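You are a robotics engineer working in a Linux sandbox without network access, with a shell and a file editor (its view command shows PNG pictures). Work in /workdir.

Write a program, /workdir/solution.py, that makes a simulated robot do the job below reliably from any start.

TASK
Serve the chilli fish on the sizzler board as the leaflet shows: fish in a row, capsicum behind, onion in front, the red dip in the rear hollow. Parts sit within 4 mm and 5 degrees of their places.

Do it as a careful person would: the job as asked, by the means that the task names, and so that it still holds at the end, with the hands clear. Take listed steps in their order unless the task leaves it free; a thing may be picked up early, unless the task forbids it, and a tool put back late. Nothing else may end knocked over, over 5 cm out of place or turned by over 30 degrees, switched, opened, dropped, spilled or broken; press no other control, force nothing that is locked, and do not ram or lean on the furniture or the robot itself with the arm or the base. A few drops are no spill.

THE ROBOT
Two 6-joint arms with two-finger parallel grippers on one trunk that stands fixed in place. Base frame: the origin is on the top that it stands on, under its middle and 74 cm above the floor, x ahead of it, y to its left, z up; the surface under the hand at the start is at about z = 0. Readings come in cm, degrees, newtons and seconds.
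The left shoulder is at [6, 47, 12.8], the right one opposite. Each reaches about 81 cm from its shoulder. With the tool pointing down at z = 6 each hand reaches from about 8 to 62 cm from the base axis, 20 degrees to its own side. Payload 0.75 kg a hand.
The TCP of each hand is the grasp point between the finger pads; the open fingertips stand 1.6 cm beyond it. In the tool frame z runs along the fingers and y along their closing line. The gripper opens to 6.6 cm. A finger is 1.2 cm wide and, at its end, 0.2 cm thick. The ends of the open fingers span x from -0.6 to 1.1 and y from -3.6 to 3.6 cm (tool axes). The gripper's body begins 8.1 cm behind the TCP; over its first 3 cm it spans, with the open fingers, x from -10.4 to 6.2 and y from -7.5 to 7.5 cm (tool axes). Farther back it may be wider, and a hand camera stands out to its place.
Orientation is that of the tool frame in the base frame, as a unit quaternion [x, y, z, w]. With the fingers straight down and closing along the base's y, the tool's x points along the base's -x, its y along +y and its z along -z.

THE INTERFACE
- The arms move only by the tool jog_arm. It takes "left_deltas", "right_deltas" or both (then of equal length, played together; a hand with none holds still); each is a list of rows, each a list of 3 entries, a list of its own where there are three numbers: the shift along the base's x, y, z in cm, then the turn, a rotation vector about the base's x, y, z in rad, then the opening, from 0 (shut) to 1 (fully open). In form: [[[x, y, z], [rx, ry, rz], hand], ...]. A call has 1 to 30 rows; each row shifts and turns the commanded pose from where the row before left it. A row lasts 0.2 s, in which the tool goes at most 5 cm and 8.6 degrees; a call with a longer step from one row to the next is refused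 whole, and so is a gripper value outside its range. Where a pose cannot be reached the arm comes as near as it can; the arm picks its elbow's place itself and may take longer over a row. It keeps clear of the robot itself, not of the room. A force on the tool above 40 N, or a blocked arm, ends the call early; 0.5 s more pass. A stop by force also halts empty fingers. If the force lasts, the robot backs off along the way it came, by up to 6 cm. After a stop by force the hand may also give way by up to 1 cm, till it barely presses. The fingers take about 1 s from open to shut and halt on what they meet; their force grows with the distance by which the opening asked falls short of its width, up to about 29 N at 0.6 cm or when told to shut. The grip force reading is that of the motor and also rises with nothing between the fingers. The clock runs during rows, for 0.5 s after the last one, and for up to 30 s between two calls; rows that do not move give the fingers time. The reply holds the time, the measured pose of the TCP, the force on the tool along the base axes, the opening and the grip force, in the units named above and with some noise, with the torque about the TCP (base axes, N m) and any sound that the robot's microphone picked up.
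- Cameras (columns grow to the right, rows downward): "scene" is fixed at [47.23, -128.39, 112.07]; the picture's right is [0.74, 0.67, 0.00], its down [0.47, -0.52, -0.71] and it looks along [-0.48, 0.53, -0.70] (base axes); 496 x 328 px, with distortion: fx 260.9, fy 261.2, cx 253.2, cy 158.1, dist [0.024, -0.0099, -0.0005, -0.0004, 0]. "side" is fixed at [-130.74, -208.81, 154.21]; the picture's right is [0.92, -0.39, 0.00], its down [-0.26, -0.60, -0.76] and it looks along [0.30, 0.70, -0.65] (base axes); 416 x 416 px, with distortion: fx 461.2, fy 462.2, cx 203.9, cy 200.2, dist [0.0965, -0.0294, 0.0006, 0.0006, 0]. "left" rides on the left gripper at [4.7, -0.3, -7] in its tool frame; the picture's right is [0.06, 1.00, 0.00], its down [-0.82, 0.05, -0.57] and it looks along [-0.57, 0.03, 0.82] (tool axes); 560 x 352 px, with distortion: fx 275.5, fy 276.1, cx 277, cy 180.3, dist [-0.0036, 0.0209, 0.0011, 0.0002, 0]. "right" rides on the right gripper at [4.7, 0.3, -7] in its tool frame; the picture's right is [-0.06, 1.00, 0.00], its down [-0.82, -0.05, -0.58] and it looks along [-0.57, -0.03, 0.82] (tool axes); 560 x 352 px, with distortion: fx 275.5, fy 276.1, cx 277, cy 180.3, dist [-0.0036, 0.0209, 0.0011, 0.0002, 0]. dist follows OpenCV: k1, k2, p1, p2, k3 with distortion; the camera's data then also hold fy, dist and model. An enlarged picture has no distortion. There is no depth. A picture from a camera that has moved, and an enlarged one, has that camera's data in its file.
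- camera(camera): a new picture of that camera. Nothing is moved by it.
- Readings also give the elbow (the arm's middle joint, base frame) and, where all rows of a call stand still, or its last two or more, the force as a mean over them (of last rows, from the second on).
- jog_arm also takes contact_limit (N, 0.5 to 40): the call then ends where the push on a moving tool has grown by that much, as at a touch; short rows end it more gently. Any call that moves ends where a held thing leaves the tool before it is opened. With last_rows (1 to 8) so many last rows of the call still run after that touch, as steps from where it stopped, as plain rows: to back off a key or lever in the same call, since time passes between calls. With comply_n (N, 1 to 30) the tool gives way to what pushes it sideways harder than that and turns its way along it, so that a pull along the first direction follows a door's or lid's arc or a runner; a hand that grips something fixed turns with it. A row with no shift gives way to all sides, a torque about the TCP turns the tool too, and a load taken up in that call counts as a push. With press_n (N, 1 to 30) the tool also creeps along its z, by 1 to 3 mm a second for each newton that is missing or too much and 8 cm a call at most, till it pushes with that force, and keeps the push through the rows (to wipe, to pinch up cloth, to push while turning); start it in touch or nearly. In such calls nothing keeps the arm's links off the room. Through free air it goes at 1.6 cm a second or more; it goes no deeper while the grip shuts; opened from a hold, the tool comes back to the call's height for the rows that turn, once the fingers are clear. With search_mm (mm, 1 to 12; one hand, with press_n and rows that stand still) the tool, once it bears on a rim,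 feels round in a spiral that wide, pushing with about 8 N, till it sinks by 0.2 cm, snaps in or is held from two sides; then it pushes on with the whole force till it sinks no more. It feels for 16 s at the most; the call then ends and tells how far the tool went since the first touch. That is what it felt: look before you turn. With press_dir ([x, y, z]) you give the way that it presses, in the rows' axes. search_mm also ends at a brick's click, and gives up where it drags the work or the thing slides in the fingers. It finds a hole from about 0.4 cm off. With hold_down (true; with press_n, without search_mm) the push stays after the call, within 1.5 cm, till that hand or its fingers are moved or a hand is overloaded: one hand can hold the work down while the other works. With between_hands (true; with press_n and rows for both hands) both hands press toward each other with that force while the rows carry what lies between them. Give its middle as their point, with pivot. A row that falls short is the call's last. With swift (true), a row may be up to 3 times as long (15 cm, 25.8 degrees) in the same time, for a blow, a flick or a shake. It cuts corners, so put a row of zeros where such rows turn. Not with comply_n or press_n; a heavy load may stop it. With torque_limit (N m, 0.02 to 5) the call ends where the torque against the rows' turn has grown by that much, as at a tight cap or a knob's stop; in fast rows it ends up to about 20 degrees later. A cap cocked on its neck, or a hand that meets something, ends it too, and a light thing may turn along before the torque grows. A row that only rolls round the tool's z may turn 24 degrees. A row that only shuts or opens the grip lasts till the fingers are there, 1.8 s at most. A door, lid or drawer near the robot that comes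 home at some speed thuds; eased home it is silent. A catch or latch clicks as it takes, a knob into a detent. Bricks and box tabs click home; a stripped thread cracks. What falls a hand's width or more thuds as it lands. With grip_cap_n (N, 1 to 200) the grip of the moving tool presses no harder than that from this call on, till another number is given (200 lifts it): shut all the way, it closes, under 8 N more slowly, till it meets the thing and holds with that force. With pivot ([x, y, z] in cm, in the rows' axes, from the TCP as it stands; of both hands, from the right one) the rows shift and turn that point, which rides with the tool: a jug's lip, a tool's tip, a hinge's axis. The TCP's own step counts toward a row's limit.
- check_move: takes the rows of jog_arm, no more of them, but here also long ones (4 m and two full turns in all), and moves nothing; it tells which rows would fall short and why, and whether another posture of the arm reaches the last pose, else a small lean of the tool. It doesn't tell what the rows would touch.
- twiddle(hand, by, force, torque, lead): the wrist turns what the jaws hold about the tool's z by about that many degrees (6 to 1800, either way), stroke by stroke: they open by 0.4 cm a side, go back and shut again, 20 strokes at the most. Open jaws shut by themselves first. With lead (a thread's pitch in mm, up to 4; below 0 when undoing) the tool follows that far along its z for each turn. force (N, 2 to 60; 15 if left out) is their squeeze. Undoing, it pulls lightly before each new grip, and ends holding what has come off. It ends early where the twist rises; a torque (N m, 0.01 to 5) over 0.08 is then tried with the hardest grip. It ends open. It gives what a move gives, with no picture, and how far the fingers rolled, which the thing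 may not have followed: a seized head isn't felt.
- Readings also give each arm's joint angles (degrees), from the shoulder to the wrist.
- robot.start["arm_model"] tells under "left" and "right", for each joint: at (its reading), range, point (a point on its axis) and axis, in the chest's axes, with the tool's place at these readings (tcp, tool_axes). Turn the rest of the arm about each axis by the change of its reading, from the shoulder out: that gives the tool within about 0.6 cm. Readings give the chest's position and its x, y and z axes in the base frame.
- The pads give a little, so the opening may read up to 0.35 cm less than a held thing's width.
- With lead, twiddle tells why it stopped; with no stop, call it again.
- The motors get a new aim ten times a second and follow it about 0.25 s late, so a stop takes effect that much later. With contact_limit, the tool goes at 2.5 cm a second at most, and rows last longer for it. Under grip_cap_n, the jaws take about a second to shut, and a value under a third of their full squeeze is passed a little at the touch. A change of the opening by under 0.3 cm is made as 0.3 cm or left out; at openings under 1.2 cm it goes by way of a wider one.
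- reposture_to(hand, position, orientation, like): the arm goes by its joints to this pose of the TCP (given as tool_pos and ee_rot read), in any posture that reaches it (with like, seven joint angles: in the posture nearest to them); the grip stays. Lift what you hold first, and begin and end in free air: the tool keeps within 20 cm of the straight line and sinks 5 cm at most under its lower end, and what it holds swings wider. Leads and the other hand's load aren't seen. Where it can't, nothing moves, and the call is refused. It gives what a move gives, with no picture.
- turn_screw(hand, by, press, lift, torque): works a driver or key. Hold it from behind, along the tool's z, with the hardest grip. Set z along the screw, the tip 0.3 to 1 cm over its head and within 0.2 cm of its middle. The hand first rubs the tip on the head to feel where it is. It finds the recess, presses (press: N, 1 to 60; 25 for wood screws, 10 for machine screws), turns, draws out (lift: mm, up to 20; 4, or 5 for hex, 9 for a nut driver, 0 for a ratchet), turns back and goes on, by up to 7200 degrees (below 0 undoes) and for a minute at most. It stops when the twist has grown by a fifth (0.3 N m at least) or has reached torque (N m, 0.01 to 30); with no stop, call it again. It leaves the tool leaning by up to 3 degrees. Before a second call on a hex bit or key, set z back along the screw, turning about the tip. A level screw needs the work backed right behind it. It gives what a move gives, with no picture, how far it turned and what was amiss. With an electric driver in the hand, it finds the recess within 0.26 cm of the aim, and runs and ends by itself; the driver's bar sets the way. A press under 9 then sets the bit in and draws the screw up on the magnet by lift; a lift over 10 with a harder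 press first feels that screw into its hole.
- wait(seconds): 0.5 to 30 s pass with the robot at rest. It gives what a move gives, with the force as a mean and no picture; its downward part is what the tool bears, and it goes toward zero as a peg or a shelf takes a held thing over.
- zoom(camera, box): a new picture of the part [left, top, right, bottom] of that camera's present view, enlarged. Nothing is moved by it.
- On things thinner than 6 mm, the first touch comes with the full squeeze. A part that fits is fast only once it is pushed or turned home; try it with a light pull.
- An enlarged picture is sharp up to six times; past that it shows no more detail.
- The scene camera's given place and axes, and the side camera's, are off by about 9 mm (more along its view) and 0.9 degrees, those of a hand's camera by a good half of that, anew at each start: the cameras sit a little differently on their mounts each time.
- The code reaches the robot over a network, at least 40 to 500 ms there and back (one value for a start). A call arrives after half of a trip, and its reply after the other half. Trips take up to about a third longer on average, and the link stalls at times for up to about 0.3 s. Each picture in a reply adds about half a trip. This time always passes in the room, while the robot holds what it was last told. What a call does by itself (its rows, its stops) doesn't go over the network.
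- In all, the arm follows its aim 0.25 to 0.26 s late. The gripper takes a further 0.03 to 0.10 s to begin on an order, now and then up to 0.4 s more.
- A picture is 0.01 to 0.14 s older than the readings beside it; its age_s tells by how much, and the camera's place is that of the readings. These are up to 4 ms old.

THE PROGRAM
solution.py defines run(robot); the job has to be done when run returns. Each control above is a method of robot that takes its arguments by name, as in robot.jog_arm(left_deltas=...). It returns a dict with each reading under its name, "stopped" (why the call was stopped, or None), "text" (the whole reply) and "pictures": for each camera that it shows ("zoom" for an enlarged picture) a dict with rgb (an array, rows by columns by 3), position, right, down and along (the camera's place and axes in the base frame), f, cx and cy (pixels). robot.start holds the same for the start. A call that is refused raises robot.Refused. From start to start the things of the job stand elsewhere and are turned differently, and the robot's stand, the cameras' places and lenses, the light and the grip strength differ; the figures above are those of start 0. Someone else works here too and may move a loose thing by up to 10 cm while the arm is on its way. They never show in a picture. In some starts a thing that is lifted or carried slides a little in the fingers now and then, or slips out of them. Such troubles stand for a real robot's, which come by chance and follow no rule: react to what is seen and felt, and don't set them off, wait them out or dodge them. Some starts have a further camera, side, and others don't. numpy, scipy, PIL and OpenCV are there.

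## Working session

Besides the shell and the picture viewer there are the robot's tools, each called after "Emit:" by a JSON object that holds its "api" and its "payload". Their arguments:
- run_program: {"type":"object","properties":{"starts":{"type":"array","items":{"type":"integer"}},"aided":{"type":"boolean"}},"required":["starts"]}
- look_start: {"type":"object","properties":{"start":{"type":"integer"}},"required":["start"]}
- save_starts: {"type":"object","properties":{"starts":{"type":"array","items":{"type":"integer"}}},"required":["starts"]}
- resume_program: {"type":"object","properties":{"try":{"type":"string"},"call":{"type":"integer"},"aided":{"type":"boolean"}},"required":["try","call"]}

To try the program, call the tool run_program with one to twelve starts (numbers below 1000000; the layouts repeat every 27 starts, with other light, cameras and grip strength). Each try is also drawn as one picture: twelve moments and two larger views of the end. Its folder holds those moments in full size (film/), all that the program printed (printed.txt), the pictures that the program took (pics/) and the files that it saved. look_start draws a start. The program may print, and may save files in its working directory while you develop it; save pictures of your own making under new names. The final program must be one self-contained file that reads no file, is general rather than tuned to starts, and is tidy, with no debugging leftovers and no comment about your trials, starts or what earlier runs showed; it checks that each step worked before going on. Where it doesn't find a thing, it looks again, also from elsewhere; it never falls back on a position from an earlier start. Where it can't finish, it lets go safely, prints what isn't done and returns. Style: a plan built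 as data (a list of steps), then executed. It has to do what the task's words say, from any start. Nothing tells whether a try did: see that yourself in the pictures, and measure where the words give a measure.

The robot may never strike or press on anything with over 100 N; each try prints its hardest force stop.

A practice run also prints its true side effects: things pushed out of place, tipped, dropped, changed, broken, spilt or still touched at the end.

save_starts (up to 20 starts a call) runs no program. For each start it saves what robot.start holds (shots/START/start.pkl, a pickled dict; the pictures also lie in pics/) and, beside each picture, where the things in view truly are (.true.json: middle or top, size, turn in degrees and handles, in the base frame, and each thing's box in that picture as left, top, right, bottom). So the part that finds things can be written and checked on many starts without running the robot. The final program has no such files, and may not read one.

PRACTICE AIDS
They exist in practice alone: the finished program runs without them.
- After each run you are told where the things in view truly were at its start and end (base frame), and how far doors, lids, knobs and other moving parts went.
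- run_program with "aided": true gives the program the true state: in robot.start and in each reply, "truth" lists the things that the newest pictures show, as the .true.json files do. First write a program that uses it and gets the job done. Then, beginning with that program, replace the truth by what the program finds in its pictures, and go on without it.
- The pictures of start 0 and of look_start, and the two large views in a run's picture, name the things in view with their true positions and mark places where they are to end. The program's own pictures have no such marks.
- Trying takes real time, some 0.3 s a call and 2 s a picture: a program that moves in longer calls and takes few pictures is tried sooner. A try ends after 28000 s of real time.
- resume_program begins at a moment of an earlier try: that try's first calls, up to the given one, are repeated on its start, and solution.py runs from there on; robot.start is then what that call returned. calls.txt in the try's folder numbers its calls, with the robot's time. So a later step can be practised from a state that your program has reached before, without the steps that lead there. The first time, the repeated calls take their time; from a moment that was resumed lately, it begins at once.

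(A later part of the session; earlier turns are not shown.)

```bash
cd /workdir && cat > dev/t038.txt <<'EOF'
1131|33.8 12.9 -92|di 36.6 17.3 2.4 -91;fi 36.9 25.5 3.1 -2;fi 36.8 17.4 3.1 -3;fi 36.5 13.3 3.1 -2;fi 36.5 21.5 3.1 -2;fi 36.3 9.1 3.1 -2;ca 40.8 21.6 2.8 -93;ca 40.7 12.7 2.8 -91;on 32.7 22.1 2.8 -92;on 32.4 13.1 2.8 -91;ch 40.3 -1.1 3.1 0;so 33.2 -1.0 3.1 0;li 26.4 -0.9 2.5 0;sp 26.0 17.8 2.1 -91
1134|36.9 14.7 -90|di 39.6 19.2 2.4 -91;fi 39.8 27.2 3.1 -1;fi 39.4 15.1 3.1 -2;fi 39.4 11.0 3.1 -1;fi 39.6 23.2 3.1 -1;fi 39.6 19.2 3.1 -1;ca 43.8 23.7 2.8 -91;ca 43.5 14.6 2.8 -91;on 35.5 23.8 2.8 -91;on 35.4 14.8 2.8 -91;ch 43.7 0.8 3.1 0;so 36.4 0.9 3.1 0;li 29.8 1.1 2.5 0;sp 29.2 19.5 2.1 -90
1128|38.4 2.9 -88|di 40.8 7.4 2.4 -88;fi 40.8 11.5 3.1 0;fi 41.0 3.3 3.1 1;fi 41.1 -0.7 3.1 1;fi 40.8 15.6 3.1 2;fi 41.0 7.4 3.1 1;ca 44.9 12.1 2.8 -89;ca 45.1 3.2 2.8 -89;on 36.8 12.0 2.8 -89;on 37.0 3.1 2.8 -89;ch 45.7 -10.5 3.1 0;so 38.7 -10.9 3.1 0;li 31.9 -11.0 2.5 0;sp 30.4 7.4 2.1 -89
1129|34.3 8.1 -92|di 37.1 12.5 2.4 -92;fi 37.1 16.6 3.1 -3;fi 37.0 8.5 3.1 -3;fi 36.8 4.4 3.1 -2;fi 37.3 20.7 3.1 -2;fi 37.0 12.4 3.1 -2;ca 41.2 17.0 2.8 -92;ca 41.1 7.9 2.8 -92;on 32.7 8.3 2.8 -92;on 33.3 17.1 2.8 -92;ch 40.7 -6.0 3.1 0;so 33.6 -5.8 3.1 0;li 26.7 -5.5 2.5 0;sp 26.7 13.2 2.1 -92
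1130|35.0 3.7 -95|di 38.0 7.9 2.4 -94;fi 38.6 16.1 3.1 -4;fi 37.7 3.8 3.1 -5;fi 37.3 -0.2 3.1 -5;fi 38.4 12.0 3.1 -6;fi 38.0 8.1 3.1 -6;ca 42.4 12.3 2.8 -95;ca 41.8 3.1 2.8 -95;on 33.5 3.8 2.8 -95;on 34.3 12.9 2.8 -95;ch 40.6 -10.6 3.1 0;so 33.6 -10.0 3.1 0;li 26.7 -9.5 2.5 0;sp 27.5 9.1 2.1 -94
1132|36.0 16.8 -89|di 38.6 21.4 2.4 -89;fi 38.5 29.6 3.1 0;fi 38.5 25.5 3.1 -1;fi 38.7 13.3 3.1 1;fi 38.4 21.4 3.1 0;fi 38.5 17.3 3.1 0;ca 42.8 16.9 2.8 -91;on 34.6 25.7 2.8 -90;on 34.5 16.7 2.8 -90;ch 43.1 3.1 3.1 0;so 36.0 3.1 3.1 0;li 29.1 3.0 2.5 0;sp 28.1 21.3 2.1 -90
1136|35.6 7.4 -93|di 38.5 11.6 2.4 -93;fi 38.2 7.6 3.1 -6;fi 37.9 3.5 3.1 -4;ca 42.3 7.0 2.8 -94;on 34.0 7.5 2.8 -94;ch 41.7 -6.9 3.1 0;so 34.5 -6.3 3.1 0;li 27.7 -6.0 2.5 0;sp 28.2 12.5 2.1 -94
1138|36.3 2.2 -87|di 38.8 7.0 2.4 -87;fi 38.5 11.0 3.1 3;fi 38.7 7.1 3.1 2;fi 38.9 3.0 3.1 2;fi 38.3 14.9 3.1 3;fi 39.2 -1.1 3.1 2;ca 42.5 11.8 2.8 -87;ca 43.0 2.8 2.8 -87;on 34.5 11.3 2.8 -88;on 34.8 2.4 2.8 -87;ch 44.0 -11.2 3.1 0;so 37.0 -11.5 3.1 0;li 30.3 -12.0 2.5 0;sp 28.4 6.5 2.1 -87
1143|35.3 3.7 -85|di 37.5 8.3 2.5 -84;fi 37.9 4.5 3.2 5;fi 37.5 8.5 3.2 4;fi 38.4 0.3 3.2 5;fi 36.8 16.5 3.2 5;fi 37.1 12.4 3.2 5;ca 41.2 13.3 2.8 -84;ca 41.9 4.2 2.8 -85;on 33.0 12.5 2.8 -85;on 33.9 3.7 2.8 -83;ch 43.5 -9.4 3.1 0;so 36.5 -10.1 3.1 0;li 29.7 -10.7 2.5 0;sp 27.1 7.5 2.1 -84
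1148|35.9 8.6 -89|di 38.6 13.1 2.4 -89;fi 38.6 17.2 3.1 1;fi 38.5 9.1 3.1 -1;fi 38.6 5.1 3.1 0;fi 38.5 21.3 3.1 1;fi 38.5 13.1 3.1 1;ca 42.7 17.6 2.8 -89;ca 42.8 8.8 2.8 -90;on 34.5 8.8 2.8 -90;on 34.4 17.5 2.8 -89;ch 42.9 -5.2 3.1 0;so 35.9 -5.1 3.1 0;li 29.1 -5.4 2.5 0;sp 28.1 13.4 2.1 -90
1149|35.6 13.5 -91|di 38.5 17.8 2.4 -91;fi 38.8 25.9 3.1 -3;fi 38.4 13.6 3.1 -2;fi 38.3 9.9 3.1 -2;fi 38.5 21.8 3.1 -2;fi 38.4 17.6 3.1 -2;on 34.4 13.4 2.8 -91;ch 42.2 -0.5 3.1 0;so 35.2 -0.4 3.1 0;li 28.4 -0.3 2.5 0;sp 28.0 18.6 2.1 -91
EOF
python3 dev/chk.py < dev/t038.txt; cat dev/chk.py; ls runs/038_start1133 | head; cat runs/038_start1133/printed.txt
```

```text
1131 n=14 worst 0.26 cm 2 deg dz 0.0 : di 0.05/1, fi 0.16/1, fi 0.26/2, fi 0.13/1, fi 0.22/1, fi 0.16/1, ca 0.13/2, ca 0.21/1, on 0.26/1, on 0.23/1, ch 0.19/0, so 0.14/0, li 0.26/0, sp 0.24/1
1134 n=14 worst 0.36 cm 2 deg dz 0.0 : di 0.10/1, fi 0.36/1, fi 0.13/2, fi 0.10/1, fi 0.14/1, fi 0.10/1, ca 0.20/1, ca 0.14/1, on 0.14/1, on 0.10/1, ch 0.10/0, so 0.30/0, li 0.22/0, sp 0.10/0
1128 n=14 worst 0.37 cm 2 deg dz 0.0 : di 0.10/0, fi 0.14/2, fi 0.09/1, fi 0.10/1, fi 0.29/0, fi 0.20/1, ca 0.17/1, ca 0.16/1, on 0.35/1, on 0.37/1, ch 0.16/0, so 0.02/0, li 0.14/0, sp 0.04/1
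1129 n=14 worst 0.21 cm 1 deg dz 0.0 : di 0.05/0, fi 0.14/1, fi 0.13/1, fi 0.10/0, fi 0.09/0, fi 0.14/0, ca 0.21/0, ca 0.11/0, on 0.21/0, on 0.19/0, ch 0.11/0, so 0.12/0, li 0.13/0, sp 0.04/0
1130 n=14 worst 0.24 cm 2 deg dz 0.0 : di 0.06/1, fi 0.10/1, fi 0.10/1, fi 0.15/1, fi 0.11/2, fi 0.20/2, ca 0.23/1, ca 0.13/1, on 0.14/1, on 0.24/1, ch 0.05/0, so 0.03/0, li 0.14/0, sp 0.16/1
1132 n=13 worst 0.27 cm 2 deg dz 0.0 : di 0.10/0, fi 0.13/1, fi 0.08/2, fi 0.16/0, fi 0.20/1, fi 0.17/1, ca 0.10/2, on 0.27/1, on 0.15/1, ch 0.06/0, so 0.11/0, li 0.19/0, sp 0.16/1
1136 n=9 worst 0.25 cm 3 deg dz 0.0 : di 0.17/0, fi 0.13/3, fi 0.19/1, ca 0.12/1, on 0.25/1, ch 0.17/0, so 0.19/0, li 0.19/0, sp 0.17/1
1138 n=14 worst 0.30 cm 1 deg dz 0.0 : di 0.22/0, fi 0.13/0, fi 0.27/1, fi 0.27/1, fi 0.30/0, fi 0.28/1, ca 0.26/0, ca 0.25/0, on 0.25/1, on 0.28/0, ch 0.19/0, so 0.20/0, li 0.27/0, sp 0.16/0
1143 n=14 worst 0.30 cm 2 deg dz 0.1 : di 0.11/1 Z+0.1, fi 0.28/1 Z+0.1, fi 0.20/2 Z+0.1, fi 0.20/1 Z+0.1, fi 0.16/1 Z+0.1, fi 0.10/1 Z+0.1, ca 0.13/1, ca 0.16/1, on 0.16/1, on 0.30/2, ch 0.23/0, so 0.20/0, li 0.18/0, sp 0.30/1
1148 n=14 worst 0.28 cm 2 deg dz 0.0 : di 0.18/0, fi 0.25/0, fi 0.20/2, fi 0.24/1, fi 0.23/0, fi 0.10/0, ca 0.28/0, ca 0.22/1, on 0.28/1, on 0.17/0, ch 0.13/0, so 0.11/0, li 0.09/0, sp 0.16/1
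1149 n=11 worst 0.46 cm 2 deg dz 0.0 : di 0.27/0, fi 0.46/2, fi 0.32/1, fi 0.30/1, fi 0.29/1, fi 0.37/1, on 0.33/0, ch 0.09/0, so 0.11/0, li 0.13/0, sp 0.20/0
"""reads lines: START | bx by yaw | name x y z yaw ; ...   (names: di fi ca on ch so li sp)"""
import sys,numpy as np
def R(a): a=np.radians(a);return np.array([[np.cos(a),-np.sin(a)],[np.sin(a),np.cos(a)]])
SE={'di':[(-4.5,2.6,0)],'ch':[(13.8,6.8,None)],'so':[(13.8,-.2,None)],'li':[(13.8,-7,None)],'sp':[(-4.8,-7.8,0)]}
DS={'fi':[(4.1*k,0,90) for k in range(-2,3)],'ca':[(x,4.1,0) for x in(-4.5,4.5)],'on':[(x,-4.1,0) for x in(-4.5,4.5)]}
Z={'di':2.4,'fi':3.1,'ca':2.8,'on':2.8,'ch':3.1,'so':3.1,'li':2.5,'sp':2.1}
for line in sys.stdin:
    if '|' not in line: continue
    s,b,r=line.split('|');b=np.array(b.split(),float)
    T=[(t.split()[0],np.array(t.split()[1:],float)) for t in r.split(';') if t.strip()]
    d=[v for n,v in T if n=='di'][0];out=[];w=[0,0,0]
    for n,v in T:
        es=[]
        if n in SE: es.append([(np.linalg.norm(b[:2]+R(b[2])@np.array(q[:2])-v[:2]),0 if q[2] is None else (v[3]-b[2]-q[2]+180)%360-180) for q in SE[n]])
        else:
            es.append([(np.linalg.norm(b[:2]+R(b[2])@(np.array(q[:2])+[-4.5,2.6])-v[:2]),(v[3]-b[2]-q[2]+180)%360-180) for q in DS[n]])
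            es.append([(np.linalg.norm(d[:2]+R(d[3])@np.array(q[:2])-v[:2]),(v[3]-d[3]-q[2]+180)%360-180) for q in DS[n]])
        e=[min(x) for x in es];p=max(x[0] for x in e);a=max(abs(x[1]) for x in e);z=v[2]-Z[n]
        w=[max(w[0],p),max(w[1],a),max(w[2],abs(z))];out.append('%s %.2f/%d%s'%(n,p,a,' Z%+.1f'%z if abs(z)>.05 else ''))
    print(s.strip(),'n=%d worst %.2f cm %d deg dz %.1f :'%(len(T),*w),', '.join(out))
calls.txt
film
film.png
pics
printed.txt
solution.py
Not done: chilli dip on the board at (13.8, 6.8): no chilli dip is to be seen
```

```bash
cd /workdir && timeout 100 python3 dev/hid.py dev/t038.txt 038 2>&1 | tail -60
```

```text
1132 capsicum at 42.55 25.81 yaw -89.7 views 3 spread 0.17 off by dish 0.18 by board 0.11, 0.7 deg
1136 fish at 39.09 19.90 yaw -2.4 views 1 spread 0.00 off by dish 0.19 by board 0.23, 0.6 deg
1136 fish at 38.92 15.70 yaw -3.9 views 2 spread 0.12 off by dish 0.21 by board 0.31, 0.9 deg
1136 fish at 38.46 11.79 yaw -3.8 views 4 spread 0.12 off by dish 0.19 by board 0.04, 0.8 deg
1136 capsicum at 42.79 15.89 yaw -93.1 views 1 spread 0.00 off by dish 0.04 by board 0.15, 0.1 deg
1136 onion at 34.56 16.40 yaw -92.4 views 3 spread 0.06 off by dish 0.12 by board 0.07, 0.6 deg
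1149 capsicum at 42.50 22.10 yaw -91.5 views 6 spread 0.13 off by dish 0.21 by board 0.28, 0.5 deg
1149 capsicum at 42.26 13.28 yaw -91.0 views 6 spread 0.12 off by dish 0.27 by board 0.11, 0.0 deg
1149 onion at 34.65 22.30 yaw -90.9 views 6 spread 0.19 off by dish 0.19 by board 0.45, 0.1 deg
```

View /workdir/runs/038_start1133/film.png

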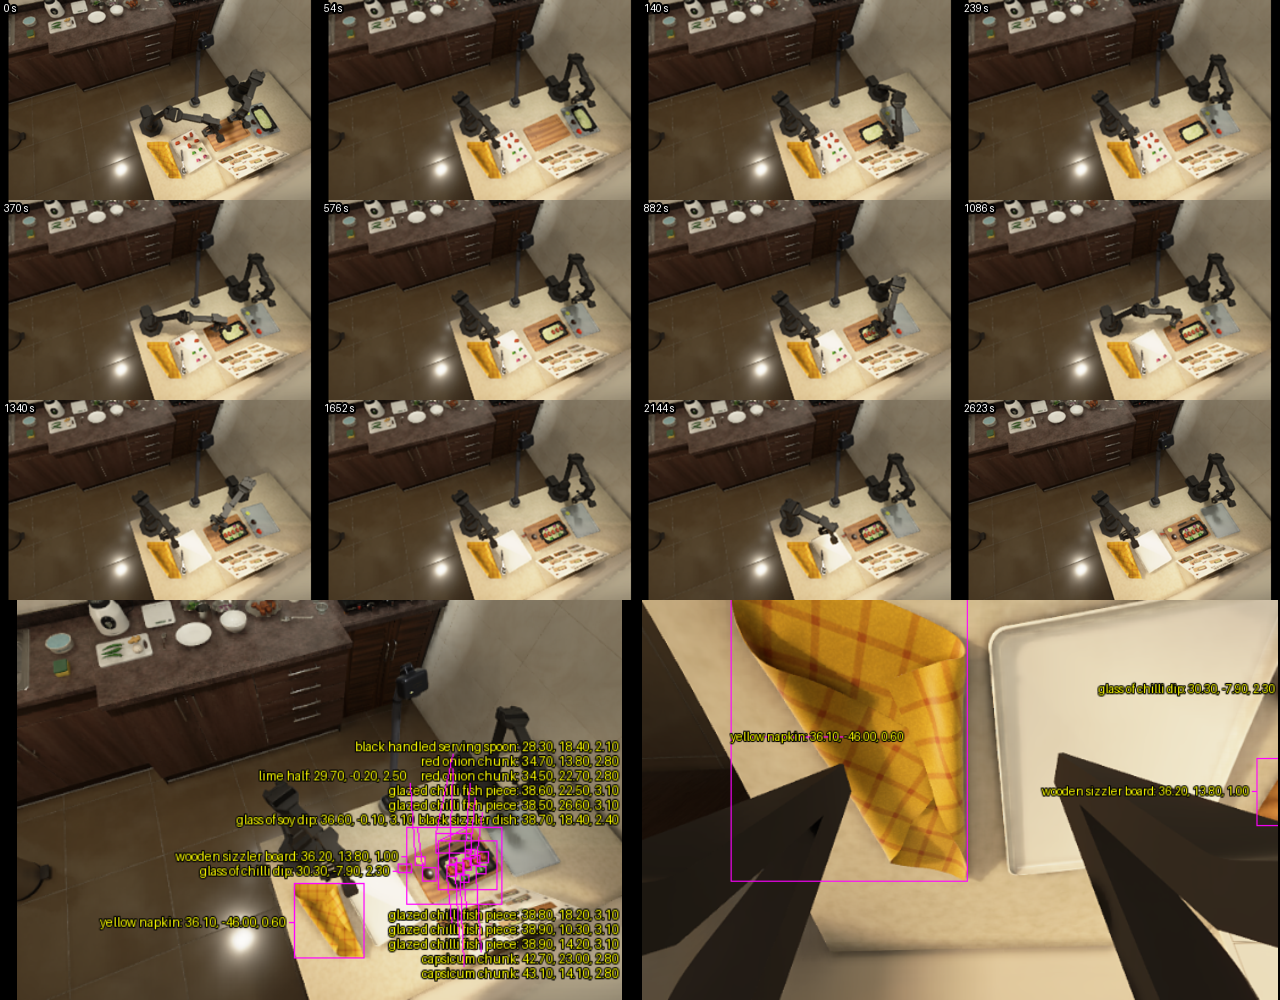

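```bash
cd /workdir && cat src/80_plan.py && wc -l src/*.py && ls runs/038_start1133/pics | wc -l && tail -150 runs/038_start1133/calls.txt | cut -c1-150
```

```text
# ------------------------------------------------------------------ the plan

# What goes on what, its seat there (x, y, z, yaw), how many cm and degrees it may be off, and by what factor
# these grow once it has been passed or moved often.
Step = collections.namedtuple("Step", "what on seat shift twist lenience")

PLAN = [
    Step("dish", "board", DISH_SEAT, 0.16, 0.95, 1.35),
    *(Step("fish", "dish", (4.1 * slot, 0, 0.5, 90), 0.25, 3.0, 1.22) for slot in range(-2, 3)),
    *(Step("capsicum", "dish", (x, 4.1, 0.5, 0), 0.25, 3.0, 1.22) for x in (-4.5, 4.5)),
    *(Step("onion", "dish", (x, -4.1, 0.5, 0), 0.25, 3.0, 1.22) for x in (-4.5, 4.5)),
    *(Step(dip, "board", HOLLOWS[dip], 0.23, 3.0, 1.3) for dip in ("soy dip", "chilli dip")),
    Step("spoon", "board", SPOON_SEAT, 0.25, 2.5, 1.25),
    Step("lime", "board", HOLLOWS["lime"], 0.19, 3.0, 1.45),
]


def run(robot):
    waiter = Waiter(robot, PLAN)
    for stage in (waiter.work, waiter.leave):
        try:
            stage()
        except (Trouble, robot.Refused) as trouble:
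            print("Cannot go on:", trouble)
    for step in PLAN:
        if step not in waiter.served:
            reason = waiter.troubles.get(step, "it was not reached")
            print("Not done: %s on the %s at (%.1f, %.1f): %s" % (step.what, step.on, *step.seat[:2], reason))
   101 src/10_geom.py
   208 src/20_arm.py
   213 src/30_view.py
   214 src/40_shapes.py
   126 src/45_sight.py
    68 src/50_calib.py
   186 src/55_kinds.py
   237 src/60_scene.py
    96 src/65_route.py
   558 src/70_work.py
    28 src/80_plan.py
  2035 total
1064
1339 2360.4 s jog_arm
1340 2360.4 s camera
1341 2366.2 s jog_arm
1342 2366.2 s camera
1343 2368.7 s jog_arm
1344 2368.8 s camera
1345 2371.1 s jog_arm
1346 2371.1 s camera
1347 2375.2 s jog_arm
1348 2375.3 s camera
1349 2381.3 s jog_arm
1350 2381.4 s camera
1351 2386.2 s jog_arm
1352 2386.2 s camera
1353 2390.2 s jog_arm
1354 2392.4 s jog_arm
1355 2394.0 s jog_arm
1356 2394.1 s camera
1357 2395.9 s jog_arm
1358 2397.4 s jog_arm
1359 2397.5 s camera
1360 2399.3 s jog_arm
1361 2401.3 s jog_arm
1362 2403.3 s jog_arm
1363 2403.3 s camera
1364 2410.2 s jog_arm
1365 2413.3 s jog_arm
1366 2413.5 s camera
1367 2415.1 s jog_arm
1368 2415.2 s camera
1369 2417.2 s jog_arm
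1370 2418.8 s jog_arm
1371 2418.8 s camera
1372 2420.5 s jog_arm
1373 2422.1 s jog_arm
1374 2424.1 s jog_arm
1375 2425.4 s jog_arm
1376 2427.2 s jog_arm
1377 2432.8 s jog_arm
1378 2435.6 s jog_arm
1379 2435.6 s camera
1380 2438.4 s jog_arm
1381 2438.4 s camera
1382 2441.4 s jog_arm
1383 2441.4 s camera
1384 2443.1 s jog_arm
1385 2445.0 s jog_arm
1386 2446.6 s jog_arm
1387 2446.7 s camera
1388 2448.5 s jog_arm
1389 2450.1 s jog_arm
1390 2450.1 s camera
1391 2451.8 s jog_arm
1392 2454.1 s jog_arm
1393 2455.3 s jog_arm
1394 2455.4 s camera
1395 2456.5 s jog_arm
1396 2463.1 s jog_arm
1397 2464.9 s jog_arm
1398 2465.1 s camera
1399 2466.7 s jog_arm
1400 2466.8 s camera
1401 2468.4 s jog_arm
1402 2470.0 s jog_arm
1403 2470.0 s camera
1404 2471.7 s jog_arm
1405 2473.2 s jog_arm
1406 2475.1 s jog_arm
1407 2477.3 s jog_arm
1408 2478.7 s jog_arm
1409 2480.5 s jog_arm
1410 2482.1 s jog_arm
1411 2483.5 s jog_arm
1412 2483.5 s camera
1413 2490.4 s jog_arm
1414 2494.8 s jog_arm
1415 2494.8 s camera
1416 2497.5 s jog_arm
1417 2497.5 s camera
1418 2502.3 s jog_arm
1419 2508.9 s jog_arm
1420 2510.3 s jog_arm
1421 2510.4 s camera
1422 2512.1 s jog_arm
1423 2514.1 s jog_arm
1424 2514.2 s camera
1425 2516.2 s jog_arm
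1426 2516.3 s camera
1427 2518.2 s jog_arm
1428 2519.7 s jog_arm
1429 2522.1 s jog_arm
1430 2523.3 s jog_arm
1431 2523.3 s camera
1432 2524.6 s jog_arm
1433 2525.5 s jog_arm
1434 2525.6 s camera
1435 2527.2 s jog_arm
1436 2528.8 s jog_arm
1437 2528.8 s camera
1438 2530.4 s jog_arm
1439 2530.5 s camera
1440 2532.1 s jog_arm
1441 2533.9 s jog_arm
1442 2535.3 s jog_arm
1443 2537.1 s jog_arm
1444 2539.0 s jog_arm
1445 2540.6 s jog_arm
1446 2540.6 s camera
1447 2547.5 s jog_arm
1448 2549.9 s jog_arm
1449 2556.7 s jog_arm
1450 2558.0 s jog_arm
1451 2558.1 s camera
1452 2562.4 s jog_arm
1453 2562.5 s camera
1454 2563.9 s jog_arm
1455 2564.0 s camera
1456 2565.4 s jog_arm
1457 2565.5 s camera
1458 2567.2 s jog_arm
1459 2567.2 s camera
1460 2569.5 s jog_arm
1461 2569.6 s camera
1462 2572.3 s jog_arm
1463 2572.3 s camera
1464 2574.2 s jog_arm
1465 2574.2 s camera
1466 2576.2 s jog_arm
1467 2576.3 s camera
1468 2578.1 s jog_arm
1469 2578.1 s camera
1470 2580.3 s jog_arm
1471 2580.4 s camera
1472 2587.3 s jog_arm
1473 2591.7 s jog_arm
1474 2591.8 s camera
1475 2596.9 s jog_arm
1476 2597.1 s camera
1477 2601.7 s jog_arm
1478 2601.8 s camera
1479 2606.7 s jog_arm
1480 2606.8 s camera
1481 2608.3 s jog_arm
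1482 2608.4 s camera
1483 2611.3 s jog_arm
1484 2611.3 s camera
1485 2612.6 s jog_arm
1486 2614.4 s jog_arm
1487 2621.0 s jog_arm
1488 2623.4 s jog_arm
```

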